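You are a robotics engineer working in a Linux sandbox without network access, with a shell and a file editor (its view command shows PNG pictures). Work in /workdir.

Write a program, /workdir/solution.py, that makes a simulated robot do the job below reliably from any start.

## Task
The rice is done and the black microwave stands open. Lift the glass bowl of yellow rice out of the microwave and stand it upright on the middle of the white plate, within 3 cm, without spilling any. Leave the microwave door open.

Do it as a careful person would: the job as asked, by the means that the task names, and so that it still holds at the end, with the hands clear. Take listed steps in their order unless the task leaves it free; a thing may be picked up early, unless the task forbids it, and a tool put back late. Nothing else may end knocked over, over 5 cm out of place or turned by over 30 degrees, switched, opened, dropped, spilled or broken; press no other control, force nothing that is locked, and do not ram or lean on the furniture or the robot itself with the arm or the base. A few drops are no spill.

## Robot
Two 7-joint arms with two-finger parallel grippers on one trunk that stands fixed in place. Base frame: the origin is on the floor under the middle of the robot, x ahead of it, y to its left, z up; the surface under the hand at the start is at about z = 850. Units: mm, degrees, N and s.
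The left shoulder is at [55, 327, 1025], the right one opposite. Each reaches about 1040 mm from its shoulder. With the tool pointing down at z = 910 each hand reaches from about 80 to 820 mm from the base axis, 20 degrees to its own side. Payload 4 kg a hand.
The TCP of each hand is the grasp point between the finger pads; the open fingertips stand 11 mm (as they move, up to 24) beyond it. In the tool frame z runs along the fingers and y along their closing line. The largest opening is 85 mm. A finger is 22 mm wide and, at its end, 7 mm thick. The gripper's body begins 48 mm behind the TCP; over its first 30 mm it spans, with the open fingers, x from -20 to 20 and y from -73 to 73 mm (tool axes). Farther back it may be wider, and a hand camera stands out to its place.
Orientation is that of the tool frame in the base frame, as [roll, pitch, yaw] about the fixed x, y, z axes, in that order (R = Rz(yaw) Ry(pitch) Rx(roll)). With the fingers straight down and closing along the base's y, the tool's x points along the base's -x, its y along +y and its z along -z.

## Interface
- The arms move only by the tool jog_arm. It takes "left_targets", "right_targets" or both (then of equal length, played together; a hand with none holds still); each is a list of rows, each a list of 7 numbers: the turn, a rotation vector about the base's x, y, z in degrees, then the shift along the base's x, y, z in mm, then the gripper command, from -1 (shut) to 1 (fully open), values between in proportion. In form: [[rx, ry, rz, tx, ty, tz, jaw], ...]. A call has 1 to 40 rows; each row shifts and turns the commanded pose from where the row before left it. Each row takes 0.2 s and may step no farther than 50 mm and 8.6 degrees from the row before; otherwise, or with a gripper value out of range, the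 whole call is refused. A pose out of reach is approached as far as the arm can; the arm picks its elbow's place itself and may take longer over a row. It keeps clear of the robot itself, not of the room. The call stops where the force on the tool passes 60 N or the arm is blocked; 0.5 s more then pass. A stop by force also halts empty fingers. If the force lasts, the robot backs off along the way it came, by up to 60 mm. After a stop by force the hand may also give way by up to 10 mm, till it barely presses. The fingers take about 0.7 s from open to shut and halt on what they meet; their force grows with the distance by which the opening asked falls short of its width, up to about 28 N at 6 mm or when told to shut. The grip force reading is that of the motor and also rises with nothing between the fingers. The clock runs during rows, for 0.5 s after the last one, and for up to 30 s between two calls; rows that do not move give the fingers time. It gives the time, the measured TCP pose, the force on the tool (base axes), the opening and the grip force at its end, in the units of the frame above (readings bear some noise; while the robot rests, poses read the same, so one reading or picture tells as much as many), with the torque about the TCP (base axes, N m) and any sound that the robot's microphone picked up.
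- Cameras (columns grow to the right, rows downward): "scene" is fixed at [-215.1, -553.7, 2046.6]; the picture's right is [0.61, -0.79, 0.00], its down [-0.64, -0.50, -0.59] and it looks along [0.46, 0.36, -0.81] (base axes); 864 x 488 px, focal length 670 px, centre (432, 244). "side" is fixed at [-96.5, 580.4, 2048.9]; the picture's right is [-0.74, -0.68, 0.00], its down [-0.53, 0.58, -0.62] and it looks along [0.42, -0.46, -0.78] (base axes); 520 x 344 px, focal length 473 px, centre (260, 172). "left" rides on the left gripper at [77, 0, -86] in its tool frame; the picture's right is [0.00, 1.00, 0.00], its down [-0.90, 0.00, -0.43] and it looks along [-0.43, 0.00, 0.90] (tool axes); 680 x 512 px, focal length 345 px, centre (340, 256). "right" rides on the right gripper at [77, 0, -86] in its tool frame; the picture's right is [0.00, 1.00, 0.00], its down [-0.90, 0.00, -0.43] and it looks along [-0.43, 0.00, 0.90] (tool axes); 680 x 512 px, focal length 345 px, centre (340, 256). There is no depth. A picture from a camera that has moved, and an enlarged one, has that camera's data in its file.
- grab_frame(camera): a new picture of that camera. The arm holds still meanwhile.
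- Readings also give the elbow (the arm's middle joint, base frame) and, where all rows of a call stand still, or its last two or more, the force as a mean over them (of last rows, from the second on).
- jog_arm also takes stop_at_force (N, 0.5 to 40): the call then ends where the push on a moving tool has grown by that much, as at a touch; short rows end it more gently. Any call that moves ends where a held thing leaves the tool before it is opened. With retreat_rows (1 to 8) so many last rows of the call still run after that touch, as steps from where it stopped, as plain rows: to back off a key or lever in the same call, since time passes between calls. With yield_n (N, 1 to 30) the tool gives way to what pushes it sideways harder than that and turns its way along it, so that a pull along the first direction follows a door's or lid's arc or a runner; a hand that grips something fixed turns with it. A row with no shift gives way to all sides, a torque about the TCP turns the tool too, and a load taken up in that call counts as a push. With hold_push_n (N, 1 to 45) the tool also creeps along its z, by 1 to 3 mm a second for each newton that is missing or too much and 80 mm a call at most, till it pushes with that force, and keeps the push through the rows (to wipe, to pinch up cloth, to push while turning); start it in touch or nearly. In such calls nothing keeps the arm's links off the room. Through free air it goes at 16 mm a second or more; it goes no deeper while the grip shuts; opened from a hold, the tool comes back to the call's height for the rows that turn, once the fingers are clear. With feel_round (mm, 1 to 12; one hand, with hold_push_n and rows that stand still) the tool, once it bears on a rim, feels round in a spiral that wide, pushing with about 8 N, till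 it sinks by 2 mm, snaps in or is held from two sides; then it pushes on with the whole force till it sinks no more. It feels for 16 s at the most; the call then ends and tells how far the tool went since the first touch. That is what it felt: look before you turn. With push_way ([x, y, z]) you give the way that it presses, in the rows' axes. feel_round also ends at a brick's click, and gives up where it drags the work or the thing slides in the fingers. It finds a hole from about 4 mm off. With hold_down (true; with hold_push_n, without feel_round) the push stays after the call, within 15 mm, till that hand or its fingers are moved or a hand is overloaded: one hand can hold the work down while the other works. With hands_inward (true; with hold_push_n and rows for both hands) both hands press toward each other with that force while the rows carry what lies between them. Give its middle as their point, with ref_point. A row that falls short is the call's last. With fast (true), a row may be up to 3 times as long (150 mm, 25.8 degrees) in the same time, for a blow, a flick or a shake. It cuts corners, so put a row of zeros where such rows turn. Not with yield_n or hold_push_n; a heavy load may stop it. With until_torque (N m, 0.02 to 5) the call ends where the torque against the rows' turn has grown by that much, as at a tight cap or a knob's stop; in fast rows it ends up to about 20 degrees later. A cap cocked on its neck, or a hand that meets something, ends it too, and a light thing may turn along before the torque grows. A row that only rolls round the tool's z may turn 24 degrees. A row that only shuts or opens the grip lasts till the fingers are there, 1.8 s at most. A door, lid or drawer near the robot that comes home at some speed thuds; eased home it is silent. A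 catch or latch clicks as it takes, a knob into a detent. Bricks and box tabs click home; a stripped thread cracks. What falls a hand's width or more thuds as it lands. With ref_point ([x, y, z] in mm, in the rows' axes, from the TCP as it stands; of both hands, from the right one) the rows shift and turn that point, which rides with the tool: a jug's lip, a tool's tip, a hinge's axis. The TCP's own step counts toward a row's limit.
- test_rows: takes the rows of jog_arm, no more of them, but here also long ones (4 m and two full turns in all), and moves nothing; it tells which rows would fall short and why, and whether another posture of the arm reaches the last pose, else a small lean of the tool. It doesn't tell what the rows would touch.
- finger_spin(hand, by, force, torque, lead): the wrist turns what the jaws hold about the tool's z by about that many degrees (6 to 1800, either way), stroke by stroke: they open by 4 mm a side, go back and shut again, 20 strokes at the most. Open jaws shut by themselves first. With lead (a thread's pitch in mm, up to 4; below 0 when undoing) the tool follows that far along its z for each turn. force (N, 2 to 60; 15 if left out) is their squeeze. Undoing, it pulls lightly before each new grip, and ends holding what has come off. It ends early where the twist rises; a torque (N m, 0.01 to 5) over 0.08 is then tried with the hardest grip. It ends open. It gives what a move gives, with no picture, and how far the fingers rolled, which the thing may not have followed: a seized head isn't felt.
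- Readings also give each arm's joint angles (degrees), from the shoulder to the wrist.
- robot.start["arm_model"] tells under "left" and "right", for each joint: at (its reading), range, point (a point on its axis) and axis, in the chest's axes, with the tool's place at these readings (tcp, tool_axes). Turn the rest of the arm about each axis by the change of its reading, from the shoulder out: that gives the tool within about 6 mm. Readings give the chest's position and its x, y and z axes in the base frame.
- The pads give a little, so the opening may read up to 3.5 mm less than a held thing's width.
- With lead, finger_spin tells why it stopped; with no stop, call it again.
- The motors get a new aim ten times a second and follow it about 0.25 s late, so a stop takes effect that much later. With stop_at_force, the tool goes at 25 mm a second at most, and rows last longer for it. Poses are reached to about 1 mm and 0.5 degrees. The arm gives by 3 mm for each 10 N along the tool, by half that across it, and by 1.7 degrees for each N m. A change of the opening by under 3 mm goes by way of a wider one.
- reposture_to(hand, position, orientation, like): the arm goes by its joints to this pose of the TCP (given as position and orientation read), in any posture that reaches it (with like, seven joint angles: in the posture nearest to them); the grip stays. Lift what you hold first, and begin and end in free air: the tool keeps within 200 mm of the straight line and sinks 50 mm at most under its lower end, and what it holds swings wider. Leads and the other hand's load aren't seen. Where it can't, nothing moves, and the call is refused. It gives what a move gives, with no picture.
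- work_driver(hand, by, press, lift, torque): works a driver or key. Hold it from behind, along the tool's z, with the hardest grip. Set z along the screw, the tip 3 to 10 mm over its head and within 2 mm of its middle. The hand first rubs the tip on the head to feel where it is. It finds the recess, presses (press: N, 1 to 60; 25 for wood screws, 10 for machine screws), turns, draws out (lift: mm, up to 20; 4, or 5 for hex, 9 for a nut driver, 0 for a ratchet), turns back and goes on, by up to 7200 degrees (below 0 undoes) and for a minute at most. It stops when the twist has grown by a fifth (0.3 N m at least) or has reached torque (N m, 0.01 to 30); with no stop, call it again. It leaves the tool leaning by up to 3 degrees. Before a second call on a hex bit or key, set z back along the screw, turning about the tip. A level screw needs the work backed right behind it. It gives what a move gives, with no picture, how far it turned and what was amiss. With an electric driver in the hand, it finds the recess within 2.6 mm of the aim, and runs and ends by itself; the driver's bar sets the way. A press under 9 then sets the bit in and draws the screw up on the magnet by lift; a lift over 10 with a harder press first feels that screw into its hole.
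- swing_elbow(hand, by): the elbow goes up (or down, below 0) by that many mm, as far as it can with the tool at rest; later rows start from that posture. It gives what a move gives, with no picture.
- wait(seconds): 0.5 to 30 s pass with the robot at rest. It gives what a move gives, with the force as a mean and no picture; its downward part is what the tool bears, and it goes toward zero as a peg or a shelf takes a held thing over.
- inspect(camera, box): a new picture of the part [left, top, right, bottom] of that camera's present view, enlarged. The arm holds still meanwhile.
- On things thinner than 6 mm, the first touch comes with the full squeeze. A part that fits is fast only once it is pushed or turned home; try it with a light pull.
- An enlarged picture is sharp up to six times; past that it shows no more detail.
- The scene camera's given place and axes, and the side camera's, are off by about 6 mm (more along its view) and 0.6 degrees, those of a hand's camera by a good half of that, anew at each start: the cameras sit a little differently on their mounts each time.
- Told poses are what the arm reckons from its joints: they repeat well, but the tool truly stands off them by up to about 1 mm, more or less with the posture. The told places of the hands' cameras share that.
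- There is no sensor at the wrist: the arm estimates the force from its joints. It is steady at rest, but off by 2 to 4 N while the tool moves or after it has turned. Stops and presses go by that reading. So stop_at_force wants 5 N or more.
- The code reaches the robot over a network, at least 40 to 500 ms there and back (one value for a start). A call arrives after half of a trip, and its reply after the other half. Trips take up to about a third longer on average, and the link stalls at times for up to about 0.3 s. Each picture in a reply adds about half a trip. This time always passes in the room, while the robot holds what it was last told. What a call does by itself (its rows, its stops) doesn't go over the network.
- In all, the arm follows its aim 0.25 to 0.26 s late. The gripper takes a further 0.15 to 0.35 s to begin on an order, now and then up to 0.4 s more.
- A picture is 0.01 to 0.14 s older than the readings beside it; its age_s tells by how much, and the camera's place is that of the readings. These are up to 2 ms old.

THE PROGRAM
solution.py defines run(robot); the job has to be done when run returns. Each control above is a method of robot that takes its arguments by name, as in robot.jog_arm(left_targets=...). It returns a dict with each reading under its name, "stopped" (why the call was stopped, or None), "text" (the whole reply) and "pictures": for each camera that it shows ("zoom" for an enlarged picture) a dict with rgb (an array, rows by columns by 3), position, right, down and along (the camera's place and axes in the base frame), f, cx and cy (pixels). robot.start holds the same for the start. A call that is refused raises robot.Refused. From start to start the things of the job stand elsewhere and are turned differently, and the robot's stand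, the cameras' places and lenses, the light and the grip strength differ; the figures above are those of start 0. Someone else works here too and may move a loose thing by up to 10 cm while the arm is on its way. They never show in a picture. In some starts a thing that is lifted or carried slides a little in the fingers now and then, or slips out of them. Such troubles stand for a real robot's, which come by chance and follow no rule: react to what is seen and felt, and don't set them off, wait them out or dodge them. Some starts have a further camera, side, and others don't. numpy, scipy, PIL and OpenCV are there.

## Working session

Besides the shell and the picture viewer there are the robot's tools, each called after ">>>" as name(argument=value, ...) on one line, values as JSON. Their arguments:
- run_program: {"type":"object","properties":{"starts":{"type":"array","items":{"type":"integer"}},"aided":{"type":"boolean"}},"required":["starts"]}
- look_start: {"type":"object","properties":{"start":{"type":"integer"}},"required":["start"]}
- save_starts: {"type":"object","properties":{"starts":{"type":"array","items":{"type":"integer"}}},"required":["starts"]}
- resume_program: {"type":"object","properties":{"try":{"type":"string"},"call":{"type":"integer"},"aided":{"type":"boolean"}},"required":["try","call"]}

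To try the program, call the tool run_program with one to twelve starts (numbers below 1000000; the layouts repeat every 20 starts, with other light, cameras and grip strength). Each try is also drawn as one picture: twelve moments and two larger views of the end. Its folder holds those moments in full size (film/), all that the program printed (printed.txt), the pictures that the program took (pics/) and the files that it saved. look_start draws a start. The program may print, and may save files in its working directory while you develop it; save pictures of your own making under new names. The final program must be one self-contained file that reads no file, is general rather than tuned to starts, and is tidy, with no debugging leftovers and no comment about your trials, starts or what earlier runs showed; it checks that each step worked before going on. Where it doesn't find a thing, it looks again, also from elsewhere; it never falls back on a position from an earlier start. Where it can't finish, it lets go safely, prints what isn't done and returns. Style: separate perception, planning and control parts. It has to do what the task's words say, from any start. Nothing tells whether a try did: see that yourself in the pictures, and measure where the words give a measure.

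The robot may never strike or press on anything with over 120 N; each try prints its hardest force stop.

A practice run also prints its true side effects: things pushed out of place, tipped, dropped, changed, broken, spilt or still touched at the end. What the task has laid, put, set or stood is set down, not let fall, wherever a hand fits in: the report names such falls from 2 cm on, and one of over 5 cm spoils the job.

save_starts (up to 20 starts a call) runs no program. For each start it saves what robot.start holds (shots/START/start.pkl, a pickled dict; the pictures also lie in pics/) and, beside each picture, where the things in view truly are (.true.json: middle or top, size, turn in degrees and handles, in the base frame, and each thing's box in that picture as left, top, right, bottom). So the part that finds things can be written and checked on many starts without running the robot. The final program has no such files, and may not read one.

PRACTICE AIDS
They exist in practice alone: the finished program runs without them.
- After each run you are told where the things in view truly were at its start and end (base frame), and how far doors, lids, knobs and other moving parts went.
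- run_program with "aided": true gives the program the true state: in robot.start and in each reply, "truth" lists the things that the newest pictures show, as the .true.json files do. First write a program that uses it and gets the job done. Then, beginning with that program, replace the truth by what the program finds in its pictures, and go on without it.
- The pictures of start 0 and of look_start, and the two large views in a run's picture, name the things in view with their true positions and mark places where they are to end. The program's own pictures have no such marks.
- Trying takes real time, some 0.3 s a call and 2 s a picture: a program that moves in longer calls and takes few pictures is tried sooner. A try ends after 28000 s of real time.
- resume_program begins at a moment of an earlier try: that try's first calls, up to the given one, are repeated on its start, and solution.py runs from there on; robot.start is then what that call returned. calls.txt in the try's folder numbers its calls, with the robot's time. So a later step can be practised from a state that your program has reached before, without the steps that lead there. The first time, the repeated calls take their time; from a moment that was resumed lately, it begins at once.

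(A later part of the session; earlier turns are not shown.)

>>> run_program(starts=[1,15])

```text
start 1: the program ran to its end; ended at 134 s after 97 calls; force stops 0; side effects: none; picture: runs/010_start1/film.png
truly, at the start (base frame, mm): side plate top [297.0, -319.0, 856.0], turned -89.0 degrees; mug middle [501.0, -487.0, 899.0], turned -90.0 degrees; microwave door middle [313.0, 518.0, 997.0], turned to 95.0 degrees (shut 0.0, open 100.0); counter mat middle [676.0, -344.0, 851.0], its own corners [[475.0, -43.0, 851.0], [477.0, -639.0, 851.0], [879.0, -642.0, 851.0], [877.0, -46.0, 851.0]], 100% lying open; side plate middle [297.0, -319.0, 860.0], turned -89.0 degrees; microwave stop button middle [495.0, 52.0, 961.0], slid to -0.0 (shut 0.0, open 1.0); glass turntable middle [689.0, 293.0, 910.0], turned -90.0 degrees; turntable carrier middle [689.0, 293.0, 899.0], turned to -0.0 degrees (shut 0.0, open 90.0); microwave medium power button middle [495.0, 31.0, 1043.0], slid to -0.0 (shut 0.0, open 1.0); microwave high power button middle [495.0, 3.0, 1043.0], slid to -0.0 (shut 0.0, open 1.0); microwave 10 s button middle [495.0, 10.0, 994.0], slid to -0.0 (shut 0.0, open 1.0); microwave start button middle [495.0, 10.0, 961.0], slid to -0.0 (shut 0.0, open 1.0); microwave middle [681.0, 244.0, 990.0], turned -90.0 degrees
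truly, at the end (base frame, mm): glass rice bowl middle [303.0, -317.0, 884.0], turned -100.0 degrees; side plate top [297.0, -319.0, 856.0], turned -89.0 degrees; side plate middle [297.0, -319.0, 860.0], turned -89.0 degrees; mug middle [501.0, -487.0, 899.0], turned -90.0 degrees; microwave high power button middle [495.0, 4.0, 1043.0], slid to -0.0 (shut 0.0, open 1.0); microwave 10 s button middle [495.0, 11.0, 994.0], slid to -0.0 (shut 0.0, open 1.0); microwave start button middle [495.0, 11.0, 961.0], slid to -0.0 (shut 0.0, open 1.0); microwave medium power button middle [495.0, 32.0, 1043.0], slid to -0.0 (shut 0.0, open 1.0); microwave 1 min button middle [495.0, 53.0, 994.0], slid to -0.0 (shut 0.0, open 1.0); microwave stop button middle [495.0, 53.0, 961.0], slid to -0.0 (shut 0.0, open 1.0); microwave low power button middle [495.0, 60.0, 1043.0], slid to -0.0 (shut 0.0, open 1.0)
truly, parts that move: microwave door turns from 0 (shut) to 100 (open) degrees: 95 at the start, 95 to 95 on the way, 95 at the end; microwave stop button slides from 0 (shut) to 1 (open) mm: -0 at the start, -0 to -0 on the way, -0 at the end; turntable carrier turns from 0 (shut) to 90 (open) degrees: -0 at the start, -0 to -0 on the way, -0 at the end; microwave medium power button slides from 0 (shut) to 1 (open) mm: -0 at the start, -0 to -0 on the way, -0 at the end; microwave high power button slides from 0 (shut) to 1 (open) mm: -0 at the start, -0 to -0 on the way, -0 at the end; microwave 10 s button slides from 0 (shut) to 1 (open) mm: -0 at the start, -0 to -0 on the way, -0 at the end; microwave start button slides from 0 (shut) to 1 (open) mm: -0 at the start, -0 to -0 on the way, -0 at the end; microwave low power button slides from 0 (shut) to 1 (open) mm: -0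 at the start, -0 to -0 on the way, -0 at the end
Done: the bowl stands on the plate, 6 mm from its middle.

start 15: the program ran to its end; ended at 149 s after 96 calls; force stops 0; side effects: rice bowl was dropped, not set down; glass rice bowl was let fall 6 cm into its place; picture: runs/010_start15/film.png
truly, at the start (base frame, mm): glass rice bowl middle [789.0, 193.0, 937.0], turned -90.0 degrees; side plate top [561.0, -372.0, 857.0], turned -92.0 degrees; microwave low power button middle [595.0, -41.0, 1043.0], slid to -0.0 (shut 0.0, open 1.0); microwave medium power button middle [595.0, -69.0, 1043.0], slid to -0.0 (shut 0.0, open 1.0); microwave high power button middle [595.0, -97.0, 1043.0], slid to -0.0 (shut 0.0, open 1.0); microwave 1 min button middle [595.0, -48.0, 994.0], slid to -0.0 (shut 0.0, open 1.0); microwave 10 s button middle [595.0, -90.0, 994.0], slid to -0.0 (shut 0.0, open 1.0); microwave stop button middle [595.0, -48.0, 961.0], slid to -0.0 (shut 0.0, open 1.0); microwave door middle [413.0, 418.0, 997.0], turned to 95.0 degrees (shut 0.0, open 100.0); microwave start button middle [595.0, -90.0, 961.0], slid to -0.0 (shut 0.0, open 1.0)
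truly, at the end (base frame, mm): glass rice bowl middle [575.0, 167.0, 879.0], turned -69.0 degrees; side plate top [561.0, -372.0, 857.0], turned -92.0 degrees; microwave door middle [413.0, 418.0, 997.0], turned to 95.0 degrees (shut 0.0, open 100.0); mug middle [599.0, -588.0, 899.0], turned -90.0 degrees; side plate middle [561.0, -372.0, 861.0], turned -92.0 degrees; microwave low power button middle [595.0, -41.0, 1043.0], slid to -0.0 (shut 0.0, open 1.0); microwave 1 min button middle [595.0, -48.0, 994.0], slid to -0.0 (shut 0.0, open 1.0); microwave stop button middle [595.0, -48.0, 961.0], slid to -0.0 (shut 0.0, open 1.0); microwave medium power button middle [595.0, -69.0, 1043.0], slid to -0.0 (shut 0.0, open 1.0); glass turntable middle [789.0, 193.0, 910.0], turned -90.0 degrees; turntable carrier middle [789.0, 193.0, 899.0], turned to -0.0 degrees (shut 0.0, open 90.0); microwave 10 s button middle [595.0, -90.0, 994.0], slid to -0.0 (shut 0.0, open 1.0); microwave start button middle [595.0, -90.0, 961.0], slid to -0.0 (shut 0.0, open 1.0); microwave high power button middle [595.0, -97.0, 1043.0], slid to -0.0 (shut 0.0, open 1.0); microwave middle [781.0, 144.0, 990.0], turned -90.0 degrees; counter mat middle [775.0, -445.0, 851.0], its own corners [[575.0, -144.0, 851.0], [577.0, -739.0, 851.0], [979.0, -742.0, 851.0], [977.0, -146.0, 851.0]], 100% lying open
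truly, parts that move: microwave low power button slides from 0 (shut) to 1 (open) mm: -0 at the start, -0 to -0 on the way, -0 at the end; microwave medium power button slides from 0 (shut) to 1 (open) mm: -0 at the start, -0 to -0 on the way, -0 at the end; microwave high power button slides from 0 (shut) to 1 (open) mm: -0 at the start, -0 to -0 on the way, -0 at the end; microwave 1 min button slides from 0 (shut) to 1 (open) mm: -0 at the start, -0 to -0 on the way, -0 at the end; microwave 10 s button slides from 0 (shut) to 1 (open) mm: -0 at the start, -0 to -0 on the way, -0 at the end; microwave stop button slides from 0 (shut) to 1 (open) mm: -0 at the start, -0 to -0 on the way, -0 at the end; microwave door turns from 0 (shut) to 100 (open) degrees: 95 at the start, 95 to 95 on the way, 95 at the end; microwave start button slides from 0 (shut) to 1 (open) mm: -0 at the start, -0 to -0 on the way, -0 at the end
Not done: the bowl does not stand on the middle of the plate (the bowl would not stay in the fingers or in place).
```

```bash
cd /workdir; ls runs | tail -20; cat runs/010_start15/log.txt | cut -c1-260 | head -150
```

```text
006_start0
006_start11
007_start0
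007_start11
008_start0
008_start11
008_start2
008_start3
009_start1
009_start10
009_start12
009_start13
009_start4
009_start5
009_start6
009_start7
009_start8
009_start9
010_start1
010_start15
27.9 #0 get_ready -> None
30.7 #2 survey_microwave -> None [788.5, 193.0, 0.0] -0.1 ['[-1.1, 2.5, 2.2]']
39.7 #4 search_plate -> None [560.6, -372.5, 856.0]
43.2 #5 watch_plate -> True [560.6, -372.5, 856.0]
43.2 #6 see_bowl -> [791.3, 193.0, 908.0]
47.4 #7 see_bowl -> [786.7, 191.3, 908.0]
50.7 #8 see_bowl -> [788.8, 191.4, 908.0]
55.9 #9 see_bowl -> [787.7, 190.6, 908.0]
64.4 #9 pick_up -> True foot [787.7, 190.6, 908.0] h20 dip28.5 side1 sw0 gap 6.8
65.7 #10 holds_firmly -> True sag 0.0 gap 6.8/6.8
70.6 #10 move -> False left {} [518.9, 153.8, 940.9] stopped in row 16 (left hand): the held thing left the tool; the commanded pose is now the
75.8 #10 let_go -> [546.7, 102.0, 850.0]
75.8 #11 watch_plate -> True [560.6, -373.0, 856.0]
75.8 #12 see_bowl -> [577.6, 174.5, 850.0]
81.4 #13 see_bowl -> [598.0, 158.5, 850.0]
85.0 #14 see_bowl -> [565.3, 167.7, 850.0]
87.7 #14 pick_up -> False
87.7 #15 watch_plate -> True [560.6, -372.5, 856.0]
87.7 #16 see_bowl -> [582.3, 163.8, 850.0]
91.0 #17 see_bowl -> [590.9, 161.7, 850.0]
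93.9 #18 see_bowl -> None
97.9 #18 pick_up -> False
97.9 #19 watch_plate -> True [560.6, -372.5, 856.0]
97.9 #20 see_bowl -> [587.3, 163.1, 850.0]
101.1 #21 see_bowl -> [593.6, 173.1, 850.0]
103.3 #22 see_bowl -> [568.1, 169.2, 850.0]
105.3 #22 pick_up -> False
105.3 #23 watch_plate -> True [560.6, -372.5, 856.0]
105.3 #24 see_bowl -> [588.7, 170.4, 850.0]
108.2 #25 see_bowl -> [591.4, 171.1, 850.0]
110.5 #26 see_bowl -> [567.3, 169.4, 850.0]
112.3 #26 pick_up -> False
112.3 #27 watch_plate -> True [560.6, -372.5, 856.0]
112.3 #28 see_bowl -> [589.5, 170.9, 850.0]
115.2 #29 see_bowl -> [590.2, 170.6, 850.0]
117.4 #30 see_bowl -> [568.3, 169.3, 850.0]
119.5 #30 pick_up -> False
119.5 #31 watch_plate -> True [560.6, -372.5, 856.0]
119.5 #32 see_bowl -> [591.9, 171.0, 850.0]
122.4 #33 see_bowl -> [589.7, 171.0, 850.0]
124.9 #34 see_bowl -> [567.4, 169.3, 850.0]
127.1 #34 pick_up -> False
127.1 #35 watch_plate -> True [560.6, -372.5, 856.0]
127.1 #36 see_bowl -> [590.9, 170.7, 850.0]
130.0 #37 see_bowl -> [589.8, 170.6, 850.0]
132.2 #38 see_bowl -> [567.6, 169.3, 850.0]
134.2 #38 pick_up -> False
134.2 #39 watch_plate -> True [560.6, -372.5, 856.0]
134.2 #40 see_bowl -> [591.3, 171.0, 850.0]
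137.2 #41 see_bowl -> [590.2, 170.8, 850.0]
139.4 #42 see_bowl -> [568.0, 169.5, 850.0]
141.6 #42 pick_up -> False
141.6 #43 watch_plate -> True [560.6, -372.5, 856.0]
141.6 #44 see_bowl -> [589.5, 170.7, 850.0]
144.5 #45 see_bowl -> [591.6, 170.8, 850.0]
146.8 #46 see_bowl -> [567.4, 169.2, 850.0]
148.9 #46 pick_up -> False
```

```bash
cd /workdir; wc -l dev/src/*.py; cat dev/src/a_head.py dev/src/e_job.py
```

```text
  103 dev/src/a_head.py
  255 dev/src/b_see.py
  198 dev/src/c_plan.py
  258 dev/src/c_plan2.py
   81 dev/src/d_control.py
  213 dev/src/e_job.py
   59 dev/src/x_collect.py
   36 dev/src/x_log.py
 1203 total
"""Take the glass bowl of rice out of the open microwave and stand it on the plate.

The bowl is wider than the gripper, so the left hand pinches its wall, one finger inside
and one outside. The right hand only serves as a camera that watches the plate.
Units: mm, degrees, N; base frame unless said otherwise.
"""
import contextlib
import itertools

import cv2
import numpy as np
from scipy import ndimage, optimize
from scipy.spatial.transform import Rotation

# ======================================================================================
# Sizes of the things, and small geometry helpers
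# ======================================================================================

COUNTER_Z = 850.0
TURNTABLE_Z = 908.0
DOOR_TOP_Z = 1130.0

PLATE_RADIUS = 99.5
PLATE_RIM_Z = COUNTER_Z + 20
PLATE_WELL_Z = COUNTER_Z + 6

BOWL_HEIGHT = 57.0
BOWL_WALL_RADIUS = 58.0         # middle of the wall, at the rim
BOWL_RADIUS = 62.0              # over the rolled lip
RICE_HEIGHT = 11.0              # middle of the heap above the bowl's foot
RICE_RADIUS = 40.2

PAD_TIP, PAD_HALF_WIDTH, PAD_LENGTH = 23.0, 11.0, 38.0
FULL_GAP = 85.0
HAND_CAMERA = np.array([77.0, 0.0, -86.0])      # place and right, down, along in the tool frame
HAND_CAMERA_AXES = np.array([(0, 1, 0), (-0.9028, 0, -0.4301), (-0.4301, 0, 0.9028)])

UP = np.array([0.0, 0.0, 1.0])
TOOL_DOWN = np.diag([-1.0, 1.0, -1.0])


def unit(v):
    return v / np.linalg.norm(v, axis=-1, keepdims=True)


def turn(axis, degrees):
    """Rotation matrix about a unit axis."""
    x, y, z = axis
    cross = np.array([[0, -z, y], [z, 0, -x], [-y, x, 0]])
    angle = np.radians(degrees)
    return np.eye(3) + np.sin(angle) * cross + (1 - np.cos(angle)) * cross @ cross


def turn_between(start, end):
    """Rotation vector, in degrees, from one orientation to another."""
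    return Rotation.from_matrix(end @ start.T).as_rotvec(degrees=True)


def level(heading):
    """Horizontal unit vector with this heading."""
    return np.array([np.cos(np.radians(heading)), np.sin(np.radians(heading)), 0.0])


def bearing(v):
    return float(np.degrees(np.arctan2(v[1], v[0])))


def at_height(p, z):
    return np.array([p[0], p[1], z], float)


def flat_distance(a, b):
    return float(np.hypot(a[0] - b[0], a[1] - b[1]))


def pointing(heading, dip):
    """Tool orientation that points along a heading, dipped, with the camera underneath."""
    return turn(UP, heading) @ turn((0, 1, 0), dip - 90) @ TOOL_DOWN


def between(start, end, step, step_turn):
    """Evenly spaced poses (position, orientation) after start, up to and with end."""
    shift, spin = end[0] - start[0], turn_between(start[1], end[1])
    count = int(np.ceil(max(np.linalg.norm(shift) / step, np.linalg.norm(spin) / step_turn, 1)))
    return [(start[0] + part * shift,
             Rotation.from_rotvec(part * spin, degrees=True).as_matrix() @ start[1])
            for part in np.arange(1, count + 1) / count]


class Frame:
    """A place on the floor plan with a heading; heights are those of the base frame."""

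    def __init__(self, x, y, heading=0.0):
        self.origin = np.array([x, y, 0.0])
        self.heading = float(heading)
        self.axes = turn(UP, heading)

    def to_base(self, points):
        return np.asarray(points, float) @ self.axes.T + self.origin

    def from_base(self, points):
        return (np.asarray(points, float) - self.origin) @ self.axes



class Job:
    """The steps of the task. Each one checks its result, and the next looks afresh."""

    ATTEMPTS = 10
    CENTRED = 14.0              # measured distance from the plate's middle that is accepted

    def __init__(self, robot):
        self.body = Body(robot)
        self.models = {side: ArmModel(robot.start, side) for side in ("left", "right")}
        self.kitchen = self.planner = self.plate = self.pick = None
        self.grip = None        # how the hand holds the bowl, while it does
        self.firm_gap = 0.0     # the fingers' gap when they took it
        self.sag = 0.0          # how far it has slid down since

    def run(self):
        self.get_ready()
        self.survey_microwave()
        self.search_plate()
        self.body.set_gap("left", Planner.OPEN_GAP)
        expected = at_height(self.kitchen.frame.origin, TURNTABLE_Z)
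        for _ in range(self.ATTEMPTS):
            self.watch_plate()
            expected = self.search_bowl(expected)
            if flat_distance(expected, self.plate) < self.CENTRED:
                return flat_distance(expected, self.plate)
            if self.pick_up(expected):
                self.carry()
                expected = self.let_go()
        raise Trouble("the bowl would not stay in the fingers or in place")

    # ---- looking ---------------------------------------------------------------------

    def get_ready(self):
        for side in ("right", "left"):
            postures = plan_getting_ready(self.models[side], self.body.joints()[side], side)
            if not self.body.follow_postures(side, self.models[side], postures):
                raise Trouble(f"the {side} arm did not reach its first view")

    def survey_microwave(self):
        pictures = [self.body.picture("left")]
        for lookout in LOOKOUTS:
            self.go("left", [lookout])
            pictures.append(self.body.picture("left"))
            frame = find_microwave(pictures[-2:]) or find_microwave(pictures[-1:])
            if frame:
                self.kitchen = Kitchen(frame)
                self.planner = Planner(self.models, self.kitchen)
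                return
        raise Trouble("the microwave was not found")

    def search_plate(self):
        """Looks over the counter until the plate shows, and aims the right camera at it."""
        spots = [(-310, -540), (-300, -740), (-320, -380), (-120, -600), (-310, -540)]
        for spot in self.kitchen.frame.to_base([(x, y, PLATE_RIM_Z) for x, y in spots]):
            way = self.planner.counter_view("right", self.body.joints(), spot)
            if way:
                self.go("right", way)
            for camera in ("right", "scene"):
                seen = find_plate(self.body.picture(camera), spot, 240)
                if seen and self.aim_at_plate(seen[0]):
                    return
        raise Trouble("the plate was not found")

    def aim_at_plate(self, place_seen):
        way = self.planner.plate_view(self.body.joints(), place_seen)
        if way:
            self.go("right", way)
        seen = find_plate(self.body.picture("right"), place_seen, 120)
        if seen is None or seen[1] < 0.8:
            return False
        self.plate = seen[0]
        return True

    def watch_plate(self):
        """Brings the plate's place up to date; tells whether it is still where it was."""
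        picture, before = self.body.picture("right"), self.plate
        seen = find_plate(picture, before, 12) or find_plate(picture, before, 150)
        if seen and flat_distance(seen[0], before) < 20:
            self.plate = seen[0]
        elif not (seen and self.aim_at_plate(seen[0])):
            self.search_plate()
        return flat_distance(self.plate, before) < 8

    def see_bowl(self, camera):
        return find_bowl(self.body.picture(camera), self.kitchen, self.plate)

    def search_bowl(self, expected):
        """The bowl's foot: from where the hands are, else from views of the likely places."""
        over_plate = flat_distance(expected, self.plate) < PLATE_RADIUS
        for camera in ("right", "left") if over_plate else ("left", "right"):
            foot = self.see_bowl(camera)
            if foot is not None:
                return foot
        spots = [(-280, -60, COUNTER_Z), (0, 0, TURNTABLE_Z), (-320, -300, COUNTER_Z)]
        for spot in [expected, *self.kitchen.frame.to_base(spots), self.plate]:
            way = self.planner.bowl_view(self.body.joints(), spot)
            if way:
                self.go("left", way)
                foot = self.see_bowl("left")
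                if foot is not None:
                    return foot
        raise Trouble("the bowl was not found standing upright")

    # ---- handling --------------------------------------------------------------------

    def go(self, side, way):
        if not self.body.move(side, way):
            raise Trouble(f"the {side} arm was held up on its way")

    def pick_up(self, foot):
        """Closes in on the bowl, looking again at each stop, and pinches its wall."""
        pick = self.planner.pick(self.body.joints(), foot, self.plate)
        if pick is None:
            raise Trouble("the hand has no room to take the bowl")
        self.go("left", pick.lead_in + pick.approach[:1])
        for stage, leeway in enumerate((40, 20, 8)):
            seen = self.see_bowl("left")
            if seen is None or np.linalg.norm(seen - pick.foot) > leeway:
                self.go("left", (pick.approach + pick.entry)[:stage][::-1])
                return False
            pick = pick.moved_to(self.kitchen, seen)
            if stage == 0:
                arrived = self.body.move("left", pick.approach, step=20)
            else:
                way = pick.entry[:1] if stage == 1 else pick.entry
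                arrived = self.body.move("left", way, step=8, step_turn=2, stop_at_force=10)
            if not arrived:
                self.go("left", (pick.approach + pick.entry)[:stage + 1][::-1])
                return False
        self.body.set_gap("left", 17)
        self.body.set_gap("left", 0)
        self.grip, self.firm_gap, self.sag = pick.grip, self.body.gap(), 0.0
        if not 4 < self.firm_gap < 12:
            self.body.set_gap("left", Planner.OPEN_GAP)
            self.withdraw()
            return False
        self.pick = pick
        return True

    def holds_firmly(self):
        """Whether the bowl still hangs as it was taken; notes how far it has slid."""
        if self.body.gap() < 2:
            return False
        foot = self.grip.foot(self.body.pose("left"))
        rice = find_held_rice(self.body.picture("left"), foot)
        if rice:
            self.sag = max(rice.sag(foot), 0.0)
        return self.sag < self.grip.depth - 14 and self.body.gap() > self.firm_gap - self.grip.depth / 15

    def carry(self):
        """Takes the bowl toward the plate, as far as the grip stays sound."""
        for way, step in ((self.pick.lift, 6), (self.pick.exit, 22)):
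            if way and not (self.body.move("left", way, step, 4) and self.holds_firmly()):
                return
        way = None
        for _ in range(20):
            if not self.watch_plate() or way is None:
                way = self.planner.carry(self.body.joints(), self.grip, self.plate)
            if not way:
                break
            leg, way = way[:4], way[4:]
            if not self.body.move("left", [(p + self.sag * UP, r) for p, r in leg], 20, 3):
                return
            foot = self.grip.foot(self.body.pose("left"))
            if not self.holds_firmly() and flat_distance(foot, self.plate) > PLATE_RADIUS + BOWL_RADIUS:
                return
        if way is not None:
            self.centre_over_plate()

    def centre_over_plate(self):
        position, rotation = self.body.pose("left")
        foot = self.grip.foot((position, rotation)) - self.sag * UP
        rice = find_held_rice(self.body.picture("right"), foot)
        if rice and rice.whole:
            foot = rice.foot(foot[2])[0]
        self.body.move("left", [(position + at_height(self.plate - foot, 0), rotation)], 10)

    def let_go(self):
        """Lowers the bowl till it stands, opens and withdraws; tells where it should be."""
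        position, rotation = self.body.pose("left")
        foot = self.grip.foot((position, rotation))
        support = self.kitchen.support(foot, self.plate) or COUNTER_Z
        if self.body.gap() > 2:
            standing = position[2] - (foot[2] - self.sag - support)
            if position[2] > standing + 16:
                self.body.move("left", [(at_height(position, standing + 12), rotation)], 8)
            for _ in range(3):
                self.body.move("left", [(at_height(position, standing - 10), rotation)], 2, stop_at_force=6)
                if self.body.pose("left")[0][2] < standing + 4:
                    break
            self.body.set_gap("left", Planner.OPEN_GAP)
        self.withdraw()
        self.body.set_gap("left", Planner.OPEN_GAP)
        return at_height(foot, support)

    def withdraw(self):
        grip, self.grip = self.grip, None
        way = self.planner.withdrawal(self.body.joints(), grip)
        if not self.body.move("left", way, step=14, step_turn=3):
            raise Trouble("the hand was held up as it left the bowl")


def run(robot):
    job = Job(robot)
    try:
        print(f"Done: the bowl stands on the plate, {job.run():.0f} mm from its middle.")
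    except (Trouble, robot.Refused) as trouble:
        print(f"Not done: the bowl does not stand on the middle of the plate ({trouble}).")
        if job.grip:
            with contextlib.suppress(Trouble, robot.Refused):
                job.let_go()
```

```bash
cd /workdir; cat dev/src/c_plan2.py dev/src/d_control.py dev/src/x_log.py
```

```text
CARRY_Z = COUNTER_Z + 17                # heights at which the bowl's foot is carried
OVER_PLATE_Z = PLATE_RIM_Z + 16


class Grip:
    """A pinch on the bowl's wall: the tool's pose relative to the bowl's foot and a heading.

    The pads lie along the flared wall, on its left (side 1) or right (side -1), and their
    lowest corner reaches down past the rim by depth.
    """

    FLARE = 13.0
    SAG = 4.0                   # degrees that the bowl tilts in the pads once it hangs

    def __init__(self, dip, depth, side):
        self.dip, self.depth, self.side = dip, depth, side
        flare, ahead, left = np.radians(self.FLARE), level(0), level(90)
        z = pointing(0, dip)[:, 2]
        behind = np.tan(flare) * np.tan(np.radians(dip))
        outward = side * np.sqrt(1 - behind ** 2) * left - behind * ahead
        y = side * (np.cos(flare) * outward - np.sin(flare) * UP)
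        down_wall = -np.sin(flare) * outward - np.cos(flare) * UP
        slope = np.arcsin(z @ down_wall)
        along_rim = unit(z - np.sin(slope) * down_wall)
        reach_ahead = min(depth * np.tan(slope), 2 * PAD_HALF_WIDTH * np.sin(slope))
        reach_behind = min(depth / np.tan(slope), PAD_LENGTH * np.cos(slope))
        corner = (BOWL_HEIGHT * UP + BOWL_WALL_RADIUS * outward + depth * down_wall
                  + (reach_behind - reach_ahead) / 2 * along_rim)
        self.rotation = np.column_stack([np.cross(y, z), y, z])
        self.offset = corner - PAD_TIP * z - PAD_HALF_WIDTH * self.rotation[:, 0]

    def pose(self, foot, heading, flatter=0.0):
        """Tool pose for the bowl's foot at this place; flatter takes some of the dip off."""
        spin = turn(UP, heading)
        return foot + spin @ self.offset, spin @ turn((0, 1, 0), -flatter) @ self.rotation

    def carrying(self, foot, heading):
        """Like pose, but rolled about the pinch so that the hanging bowl is level."""
        position, rotation = self.pose(foot, heading)
        return position, turn(level(heading), -self.side * self.SAG) @ rotation

    def heading(self, pose):
        return bearing(pose[1][:, 2])

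    def foot(self, pose):
        return pose[0] - turn(UP, self.heading(pose)) @ self.offset


class Pick:
    """The poses by which the hand comes to the bowl, and leaves with it.

    In the microwave the hand comes in flat under the ceiling and dips over the rim last.
    In front of it the hand may be swung to the left, which keeps the wrist off the shoulder.
    """

    def __init__(self, kitchen, foot, grip, heading, swing=0.0):
        self.foot, self.grip, self.heading, self.swing = foot, grip, heading, swing
        self.lead_in = []
        back, over = -level(heading), grip.depth + 4

        def pose(backward, upward, flatter=0.0, swung=0.0):
            return grip.pose(foot + backward * back + upward * UP, heading + swung, flatter)

        def held(backward, upward, swung=0.0):
            return grip.carrying(foot + backward * back + upward * UP, heading + swung)

        if kitchen.inside(foot):
            inward = np.cos(np.radians(heading - kitchen.frame.heading))
            to_mouth = (kitchen.frame.from_base(foot)[0] - kitchen.MOUTH_X) / inward
            to_lip = max((kitchen.frame.origin - foot) @ back + 55, 10)
            flatter = max(grip.dip - 20, 0.0)
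            self.approach = [pose(to_mouth + 80 / inward, over, flatter, swing), pose(130, over, flatter)]
            self.entry = [pose(45, over, flatter), pose(20, over - 8, 0.6 * flatter), pose(0, 0)]
            self.lift = [held(0, 7)]
            self.exit = [held(to_lip, 12), held(to_lip + 45, 26),
                         held(to_mouth + 28 / inward, 26, 0.6 * swing),
                         held(to_mouth + 90 / inward, CARRY_Z - foot[2], swing)]
        else:
            self.approach = [pose(70, over + 70), pose(70, over + 40)]
            self.entry = [pose(10, over + 15), pose(0, 0)]
            self.lift = [held(0, 12)]
            self.exit = []

    def moved_to(self, kitchen, foot):
        return Pick(kitchen, foot, self.grip, self.heading, self.swing)


class Planner:
    """Chooses grips, views and ways for which arm, hand and bowl stay clear of everything."""

    OPEN_GAP, HELD_GAP = 37.0, 7.0
    ENOUGH_ROOM = 12.0

    def __init__(self, models, kitchen):
        self.models, self.kitchen = models, kitchen

    def room(self, side, joints, path, gap):
        """Least room along a path (mm; a degree from a joint's limit counts as 2), end joints."""
        model = self.models[side]
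        postures = model.follow(joints[side], path)
        if postures is None:
            return -np.inf, joints
        other_side = "right" if side == "left" else "left"
        other = self.models[other_side].balls(joints[other_side], FULL_GAP)
        room = 2 * (model.joint_margin(postures) - 3)
        for posture in postures[::-2]:
            balls = model.balls(posture, gap)
            room = min(room, self.kitchen.clearance(balls), ball_clearance(balls, other) - 20)
        return room, {**joints, side: postures[-1]}

    def hand_room(self, path, gap):
        poses = path[:1] + [p for a, b in zip(path, path[1:]) for p in between(a, b, 12, 4)]
        return self.kitchen.clearance(np.vstack([place(hand_balls(gap), p) for p in poses]))

    def bowl_room(self, grip, path):
        """Least room between the carried bowl and what stands to its sides."""
        feet = np.array([grip.foot(pose) for pose in path])
        return self.kitchen.clearance(np.c_[feet[:, :2], np.full(len(feet), 1000.0),
                                            np.full(len(feet), BOWL_RADIUS)])

    def picks(self, foot):
        """Ways to pick up the bowl with the room that they leave the hand, the best first."""
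        if self.kitchen.inside(foot):
            grips = [Grip(dip, depth, side) for side in (1, -1)
                     for dip, depth in ((28.5, 18), (26, 17), (23, 15), (20, 13))]
            headings = self.kitchen.frame.heading + np.arange(-15, 41, 5)
        else:
            grips = [Grip(45, 25, side) for side in (1, -1)]
            headings = np.arange(-70, 61, 10)
        rated = []
        for grip, heading in itertools.product(grips, headings):
            pick = Pick(self.kitchen, foot, grip, heading)
            held = pick.lift + pick.exit
            rated.append((pick, min(self.hand_room(pick.approach + pick.entry, self.OPEN_GAP),
                                    self.hand_room(held, self.HELD_GAP) + 4,
                                    self.bowl_room(grip, held), self.ENOUGH_ROOM)))
        return sorted((item for item in rated if item[1] > 2),
                      key=lambda item: -item[1] - 0.7 * item[0].grip.depth - 2 * item[0].grip.side)

    def pick(self, joints, foot, goal):
        """The best pick from which the arm can also go on to the goal; None if there is none."""
        for pick, room in self.picks(foot)[:30]:
            for swing in (0, 15, 30) if pick.exit else (0,):
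                pick = Pick(self.kitchen, foot, pick.grip, pick.heading, swing)
                way, there = self.transit("left", joints, pick.approach[0], self.OPEN_GAP)
                if way is None:
                    continue
                room_in, there = self.room("left", there, pick.approach[1:] + pick.entry, self.OPEN_GAP)
                room_out, there = self.room("left", there, pick.lift + pick.exit, self.HELD_GAP)
                if min(room_in, room_out + 4) > room - 3 and self.carry(there, pick.grip, goal):
                    pick.lead_in = way[:-1]
                    return pick
        return None

    def transit(self, side, joints, target, gap):
        """A way for the empty hand to a pose, and the joints there; None if there is none."""
        start = self.models[side].pose(joints[side])
        turned = Rotation.from_rotvec(turn_between(start[1], target[1]) / 2, True).as_matrix()
        middle = (start[0] + target[0]) / 2
        least = min(self.ENOUGH_ROOM, self.hand_room([start], gap) - 1, self.hand_room([target], gap) - 1)
        for detour in [(0, 0, 0), (0, -60, 0), (0, 0, 60), (-60, -60, 30), (60, 0, 60), (0, -120, 60)]:
            path = [(middle + detour, turned @ start[1]), target]
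            room, there = self.room(side, joints, path, gap)
            if room >= least:
                return path, there
        return None, joints

    def withdrawal(self, joints, grip):
        """Poses that take the open or empty hand up from the bowl's rim and away."""
        pose = self.models["left"].pose(joints["left"])
        foot, heading = grip.foot(pose), grip.heading(pose)
        ways = []
        for swing in (0, 15, 30):
            if self.kitchen.inside(foot):
                pick = Pick(self.kitchen, at_height(foot, TURNTABLE_Z), grip, heading, swing)
                way = (pick.approach + pick.entry)[-2::-1]
                if self.kitchen.frame.from_base(foot)[0] < self.kitchen.MOUTH_X + 60:
                    way = way[-1:]
            else:
                z = max(foot[2], PLATE_WELL_Z + grip.depth + 16)
                way = [grip.pose(at_height(foot - 8 * level(heading), z), heading),
                       grip.pose(at_height(foot - 90 * level(heading), z + 40), heading + swing)]
            ways.append((min(self.room("left", joints, way, self.OPEN_GAP)[0], 8), way))
        return max(ways, key=lambda item: item[0])[1]

    def track(self, foot, goal):
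        """Places for the bowl's foot: low along the free strip of counter, then over the goal."""
        kitchen = self.kitchen
        start, end = kitchen.frame.from_base(foot), kitchen.frame.from_base(goal)
        corners = [start]
        for y in (start[1] - 20, kitchen.PANEL_LEFT_Y + 40, kitchen.PANEL_RIGHT_Y - 40):
            if end[1] < y < corners[-1][1] and y > kitchen.PANEL_RIGHT_Y - 41:
                straight = np.interp(-y, (-corners[-1][1], -end[1]), (corners[-1][0], end[0]))
                corners.append(np.array([min(straight, kitchen.LANE_X), y, 0]))
        feet = [start]
        for corner in corners[1:] + [end]:
            count = int(np.ceil(max(flat_distance(feet[-1], corner) / 30, 1)))
            feet += list(np.linspace(feet[-1], corner, count + 1)[1:])
        feet = np.array(feet)
        to_goal = np.linalg.norm((feet - end)[:, :2], axis=1)
        feet[1:, 2] = np.maximum(
            np.interp(to_goal - PLATE_RADIUS, (80, 120), (OVER_PLATE_Z, CARRY_Z)),
            np.interp(np.linalg.norm((feet - start)[:, :2], axis=1), (0, 50), (start[2], CARRY_Z)))[1:]
        return kitchen.frame.to_base(feet)

    def carry(self, joints, grip, goal):
        """Poses that carry the held bowl to just over the goal; None if there are none."""
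        pose = self.models["left"].pose(joints["left"])
        feet, heading = self.track(grip.foot(pose), goal), grip.heading(pose)
        run = np.r_[0, np.cumsum(np.linalg.norm(np.diff(feet, axis=0), axis=1))]
        natural = bearing(goal - self.models["left"].shoulder) + 35
        best, best_room = None, 2.0
        for last, early in itertools.product((0, -15, 15, -30, 30), (0, 15, 30)):
            headings = np.interp(run, np.array([0, 0.15, 0.35, 1]) * run[-1],
                                 (heading, heading + early, heading + early, natural + last))
            path = [grip.carrying(*stop) for stop in zip(feet, headings)][1:]
            down = grip.pose(at_height(goal, PLATE_WELL_Z), headings[-1])
            room = min(self.room("left", joints, path + [down], self.HELD_GAP)[0],
                       self.bowl_room(grip, path))
            if room > best_room:
                best, best_room = path, room
            if room >= self.ENOUGH_ROOM:
                break
        return best

    def view(self, side, joints, target, angles, distances=(330, 380)):
        """A way to a pose whose camera sees the target clear of the fingers; None if none.

        angles lists heading and dip of the line of sight, in the order of preference.
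        """
        for (heading, dip), distance in itertools.product(angles, distances):
            rotation = pointing(heading, dip + 14)
            camera = target - distance * pointing(heading, dip)[:, 2]
            pose = (camera - rotation @ HAND_CAMERA, rotation)
            if self.hand_room([pose], FULL_GAP) > 30:
                way, _ = self.transit(side, joints, pose, FULL_GAP)
                if way:
                    return way
        return None

    def plate_view(self, joints, plate):
        """The right camera looks from the right, which leaves the left to the other hand."""
        angles = [(heading, dip) for heading in (60, 45, 75, 30, 90, 0) for dip in (62, 72, 52)]
        return self.view("right", joints, plate, angles)

    def counter_view(self, side, joints, target):
        """A wide look at the counter round a place."""
        angles = [(heading, dip) for dip in (60, 70, 50) for heading in (30, 15, 45, 0, -20)]
        return self.view(side, joints, target, angles, (400, 350))

    def bowl_view(self, joints, target):
        """The left camera looks at a place on the counter from above, or into the cavity."""
        ahead = bearing(target - self.models["left"].shoulder)
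        dips, distances = ((22, 15), (450, 400)) if self.kitchen.inside(target) else ((40, 50), (300, 250))
        angles = [(ahead + turned, dip) for dip in dips for turned in (35, 50, 20, 65)]
        return self.view("left", joints, target, angles, distances)

# ======================================================================================
# Control: moving the arms and taking pictures
# ======================================================================================

class Trouble(Exception):
    """A step has failed in a way that the job cannot go on from."""


class Body:
    """The robot's controls, and its latest readings."""

    def __init__(self, robot):
        self.robot = robot
        self.reading = robot.start
        self.jaw = {"left": 1.0, "right": 1.0}
        self.camera_shift = {}

    def pose(self, side):
        rotation = Rotation.from_euler("xyz", self.reading[side + "_orientation"], True)
        return np.array(self.reading[side + "_position"]), rotation.as_matrix()

    def joints(self):
        return {side: np.array(self.reading[side + "_joint angles"]) for side in self.jaw}

    def gap(self, side="left"):
        return self.reading[side + "_finger_gap"]

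    def picture(self, camera):
        data = self.robot.grab_frame(camera=camera)["pictures"][camera]
        if camera not in self.jaw:
            return Picture(data)
        if camera not in self.camera_shift and self.gap(camera) > FULL_GAP - 1:
            self.camera_shift[camera] = find_camera_shift(data)
        return Picture(data, self.gap(camera), self.camera_shift.get(camera, np.zeros(3)))

    def play(self, side, rows, **options):
        """Sends rows; tells whether all of them ran."""
        for first in range(0, len(rows), 40):
            self.reading = self.robot.jog_arm(**{side + "_targets": rows[first:first + 40]}, **options)
            if self.reading["stopped"]:
                return False
        return True

    def move(self, side, path, step=30.0, step_turn=5.0, **options):
        """Moves a hand through poses; tells whether it came to the last one."""
        rows, last = [], self.pose(side)
        for pose in path:
            for target in between(last, pose, step, step_turn):
                rows.append([*turn_between(last[1], target[1]).tolist(),
                             *(target[0] - last[0]).tolist(), self.jaw[side]])
                last = target
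        return self.play(side, rows, **options) and self.is_at(side, last)

    def is_at(self, side, pose):
        position, rotation = self.pose(side)
        return (np.linalg.norm(position - pose[0]) < 6
                and np.linalg.norm(turn_between(rotation, pose[1])) < 3)

    def set_gap(self, side, gap):
        self.jaw[side] = 2 * gap / FULL_GAP - 1
        self.play(side, [[0.0] * 6 + [self.jaw[side]]] * 4)

    def follow_postures(self, side, model, postures):
        """Moves an arm by its joints, in stretches short enough to keep to the postures."""
        last = postures[0]
        for index, posture in enumerate(postures, 1):
            far = np.abs(posture - last) >= (18, 12, 18, 15, 25, 25, 45)
            if not far.any() and index < len(postures):
                continue
            position, rotation = model.pose(posture)
            try:
                self.reading = self.robot.reposture_to(
                    hand=side, position=position.tolist(), like=posture.tolist(),
                    orientation=Rotation.from_matrix(rotation).as_euler("xyz", True).tolist())
            except self.robot.Refused:
                continue
            if self.reading["stopped"]:
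                return False
            last = posture
        return self.is_at(side, model.pose(postures[-1]))


import pickle as _pk, functools as _ft, traceback as _tb
_LOG=[]; _run=run; _N=[0]
def _fmt(v):
    if isinstance(v,np.ndarray): return str(np.round(v,1).tolist())
    if isinstance(v,(float,np.floating)): return f'{v:.1f}'
    if isinstance(v,(bool,np.bool_,str,type(None))): return str(v)
    return type(v).__name__
def _wrap(cls,name):
    f=getattr(cls,name)
    def g(self,*a,**k):
        r=f(self,*a,**k); b=getattr(self,'body',self)
        x=''
        if name=='holds_firmly': x=f' sag {self.sag:.1f} gap {b.gap()}/{self.firm_gap}'
        if name in('watch_plate','search_plate'): x=' '+_fmt(self.plate)
        if name=='survey_microwave': x=f' {_fmt(self.kitchen.frame.origin)} {self.kitchen.frame.heading:.1f} {[_fmt(v) for v in b.camera_shift.values()]}'
        if name=='pick_up' and r: x=f' foot {_fmt(self.pick.foot)} h{self.pick.heading:.0f} dip{self.grip.dip} side{self.grip.side} sw{self.pick.swing} gap {self.firm_gap}'
        if name=='move':
            if r: return r
            x=f" {a[0]} {k} {_fmt(b.pose(a[0])[0])} {(b.reading['stopped'] or '')[:90]}"
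        _LOG.append(f"{b.reading['t']:.1f} #{_N[0]} {name} -> {_fmt(r)}{x}"); return r
    setattr(cls,name,g)
for _n in 'get_ready survey_microwave search_plate watch_plate see_bowl pick_up holds_firmly centre_over_plate let_go'.split(): _wrap(Job,_n)
_wrap(Body,'move')
def run(robot):
    grab=robot.grab_frame; init=Body.__init__; B=[]
    def _init(self,r): init(self,r); B.append(self)
    Body.__init__=_init
    class R:
        def __getattr__(s,n): return getattr(robot,n)
        def grab_frame(s,camera):
            r=grab(camera=camera); _N[0]+=1; d=dict(r['pictures'][camera]); d['truth']=r.get('truth',[]); d['reading']={k:v for k,v in B[0].reading.items() if k not in('pictures','truth','text')}; d['shift']=B[0].camera_shift.get(camera)
            _pk.dump(d,open(f'{_N[0]:02d}_pic_{camera}.pkl','wb')); return r
    try: _run(R())
    finally: open('log.txt','w').write('\n'.join(_LOG)+'\n')
```

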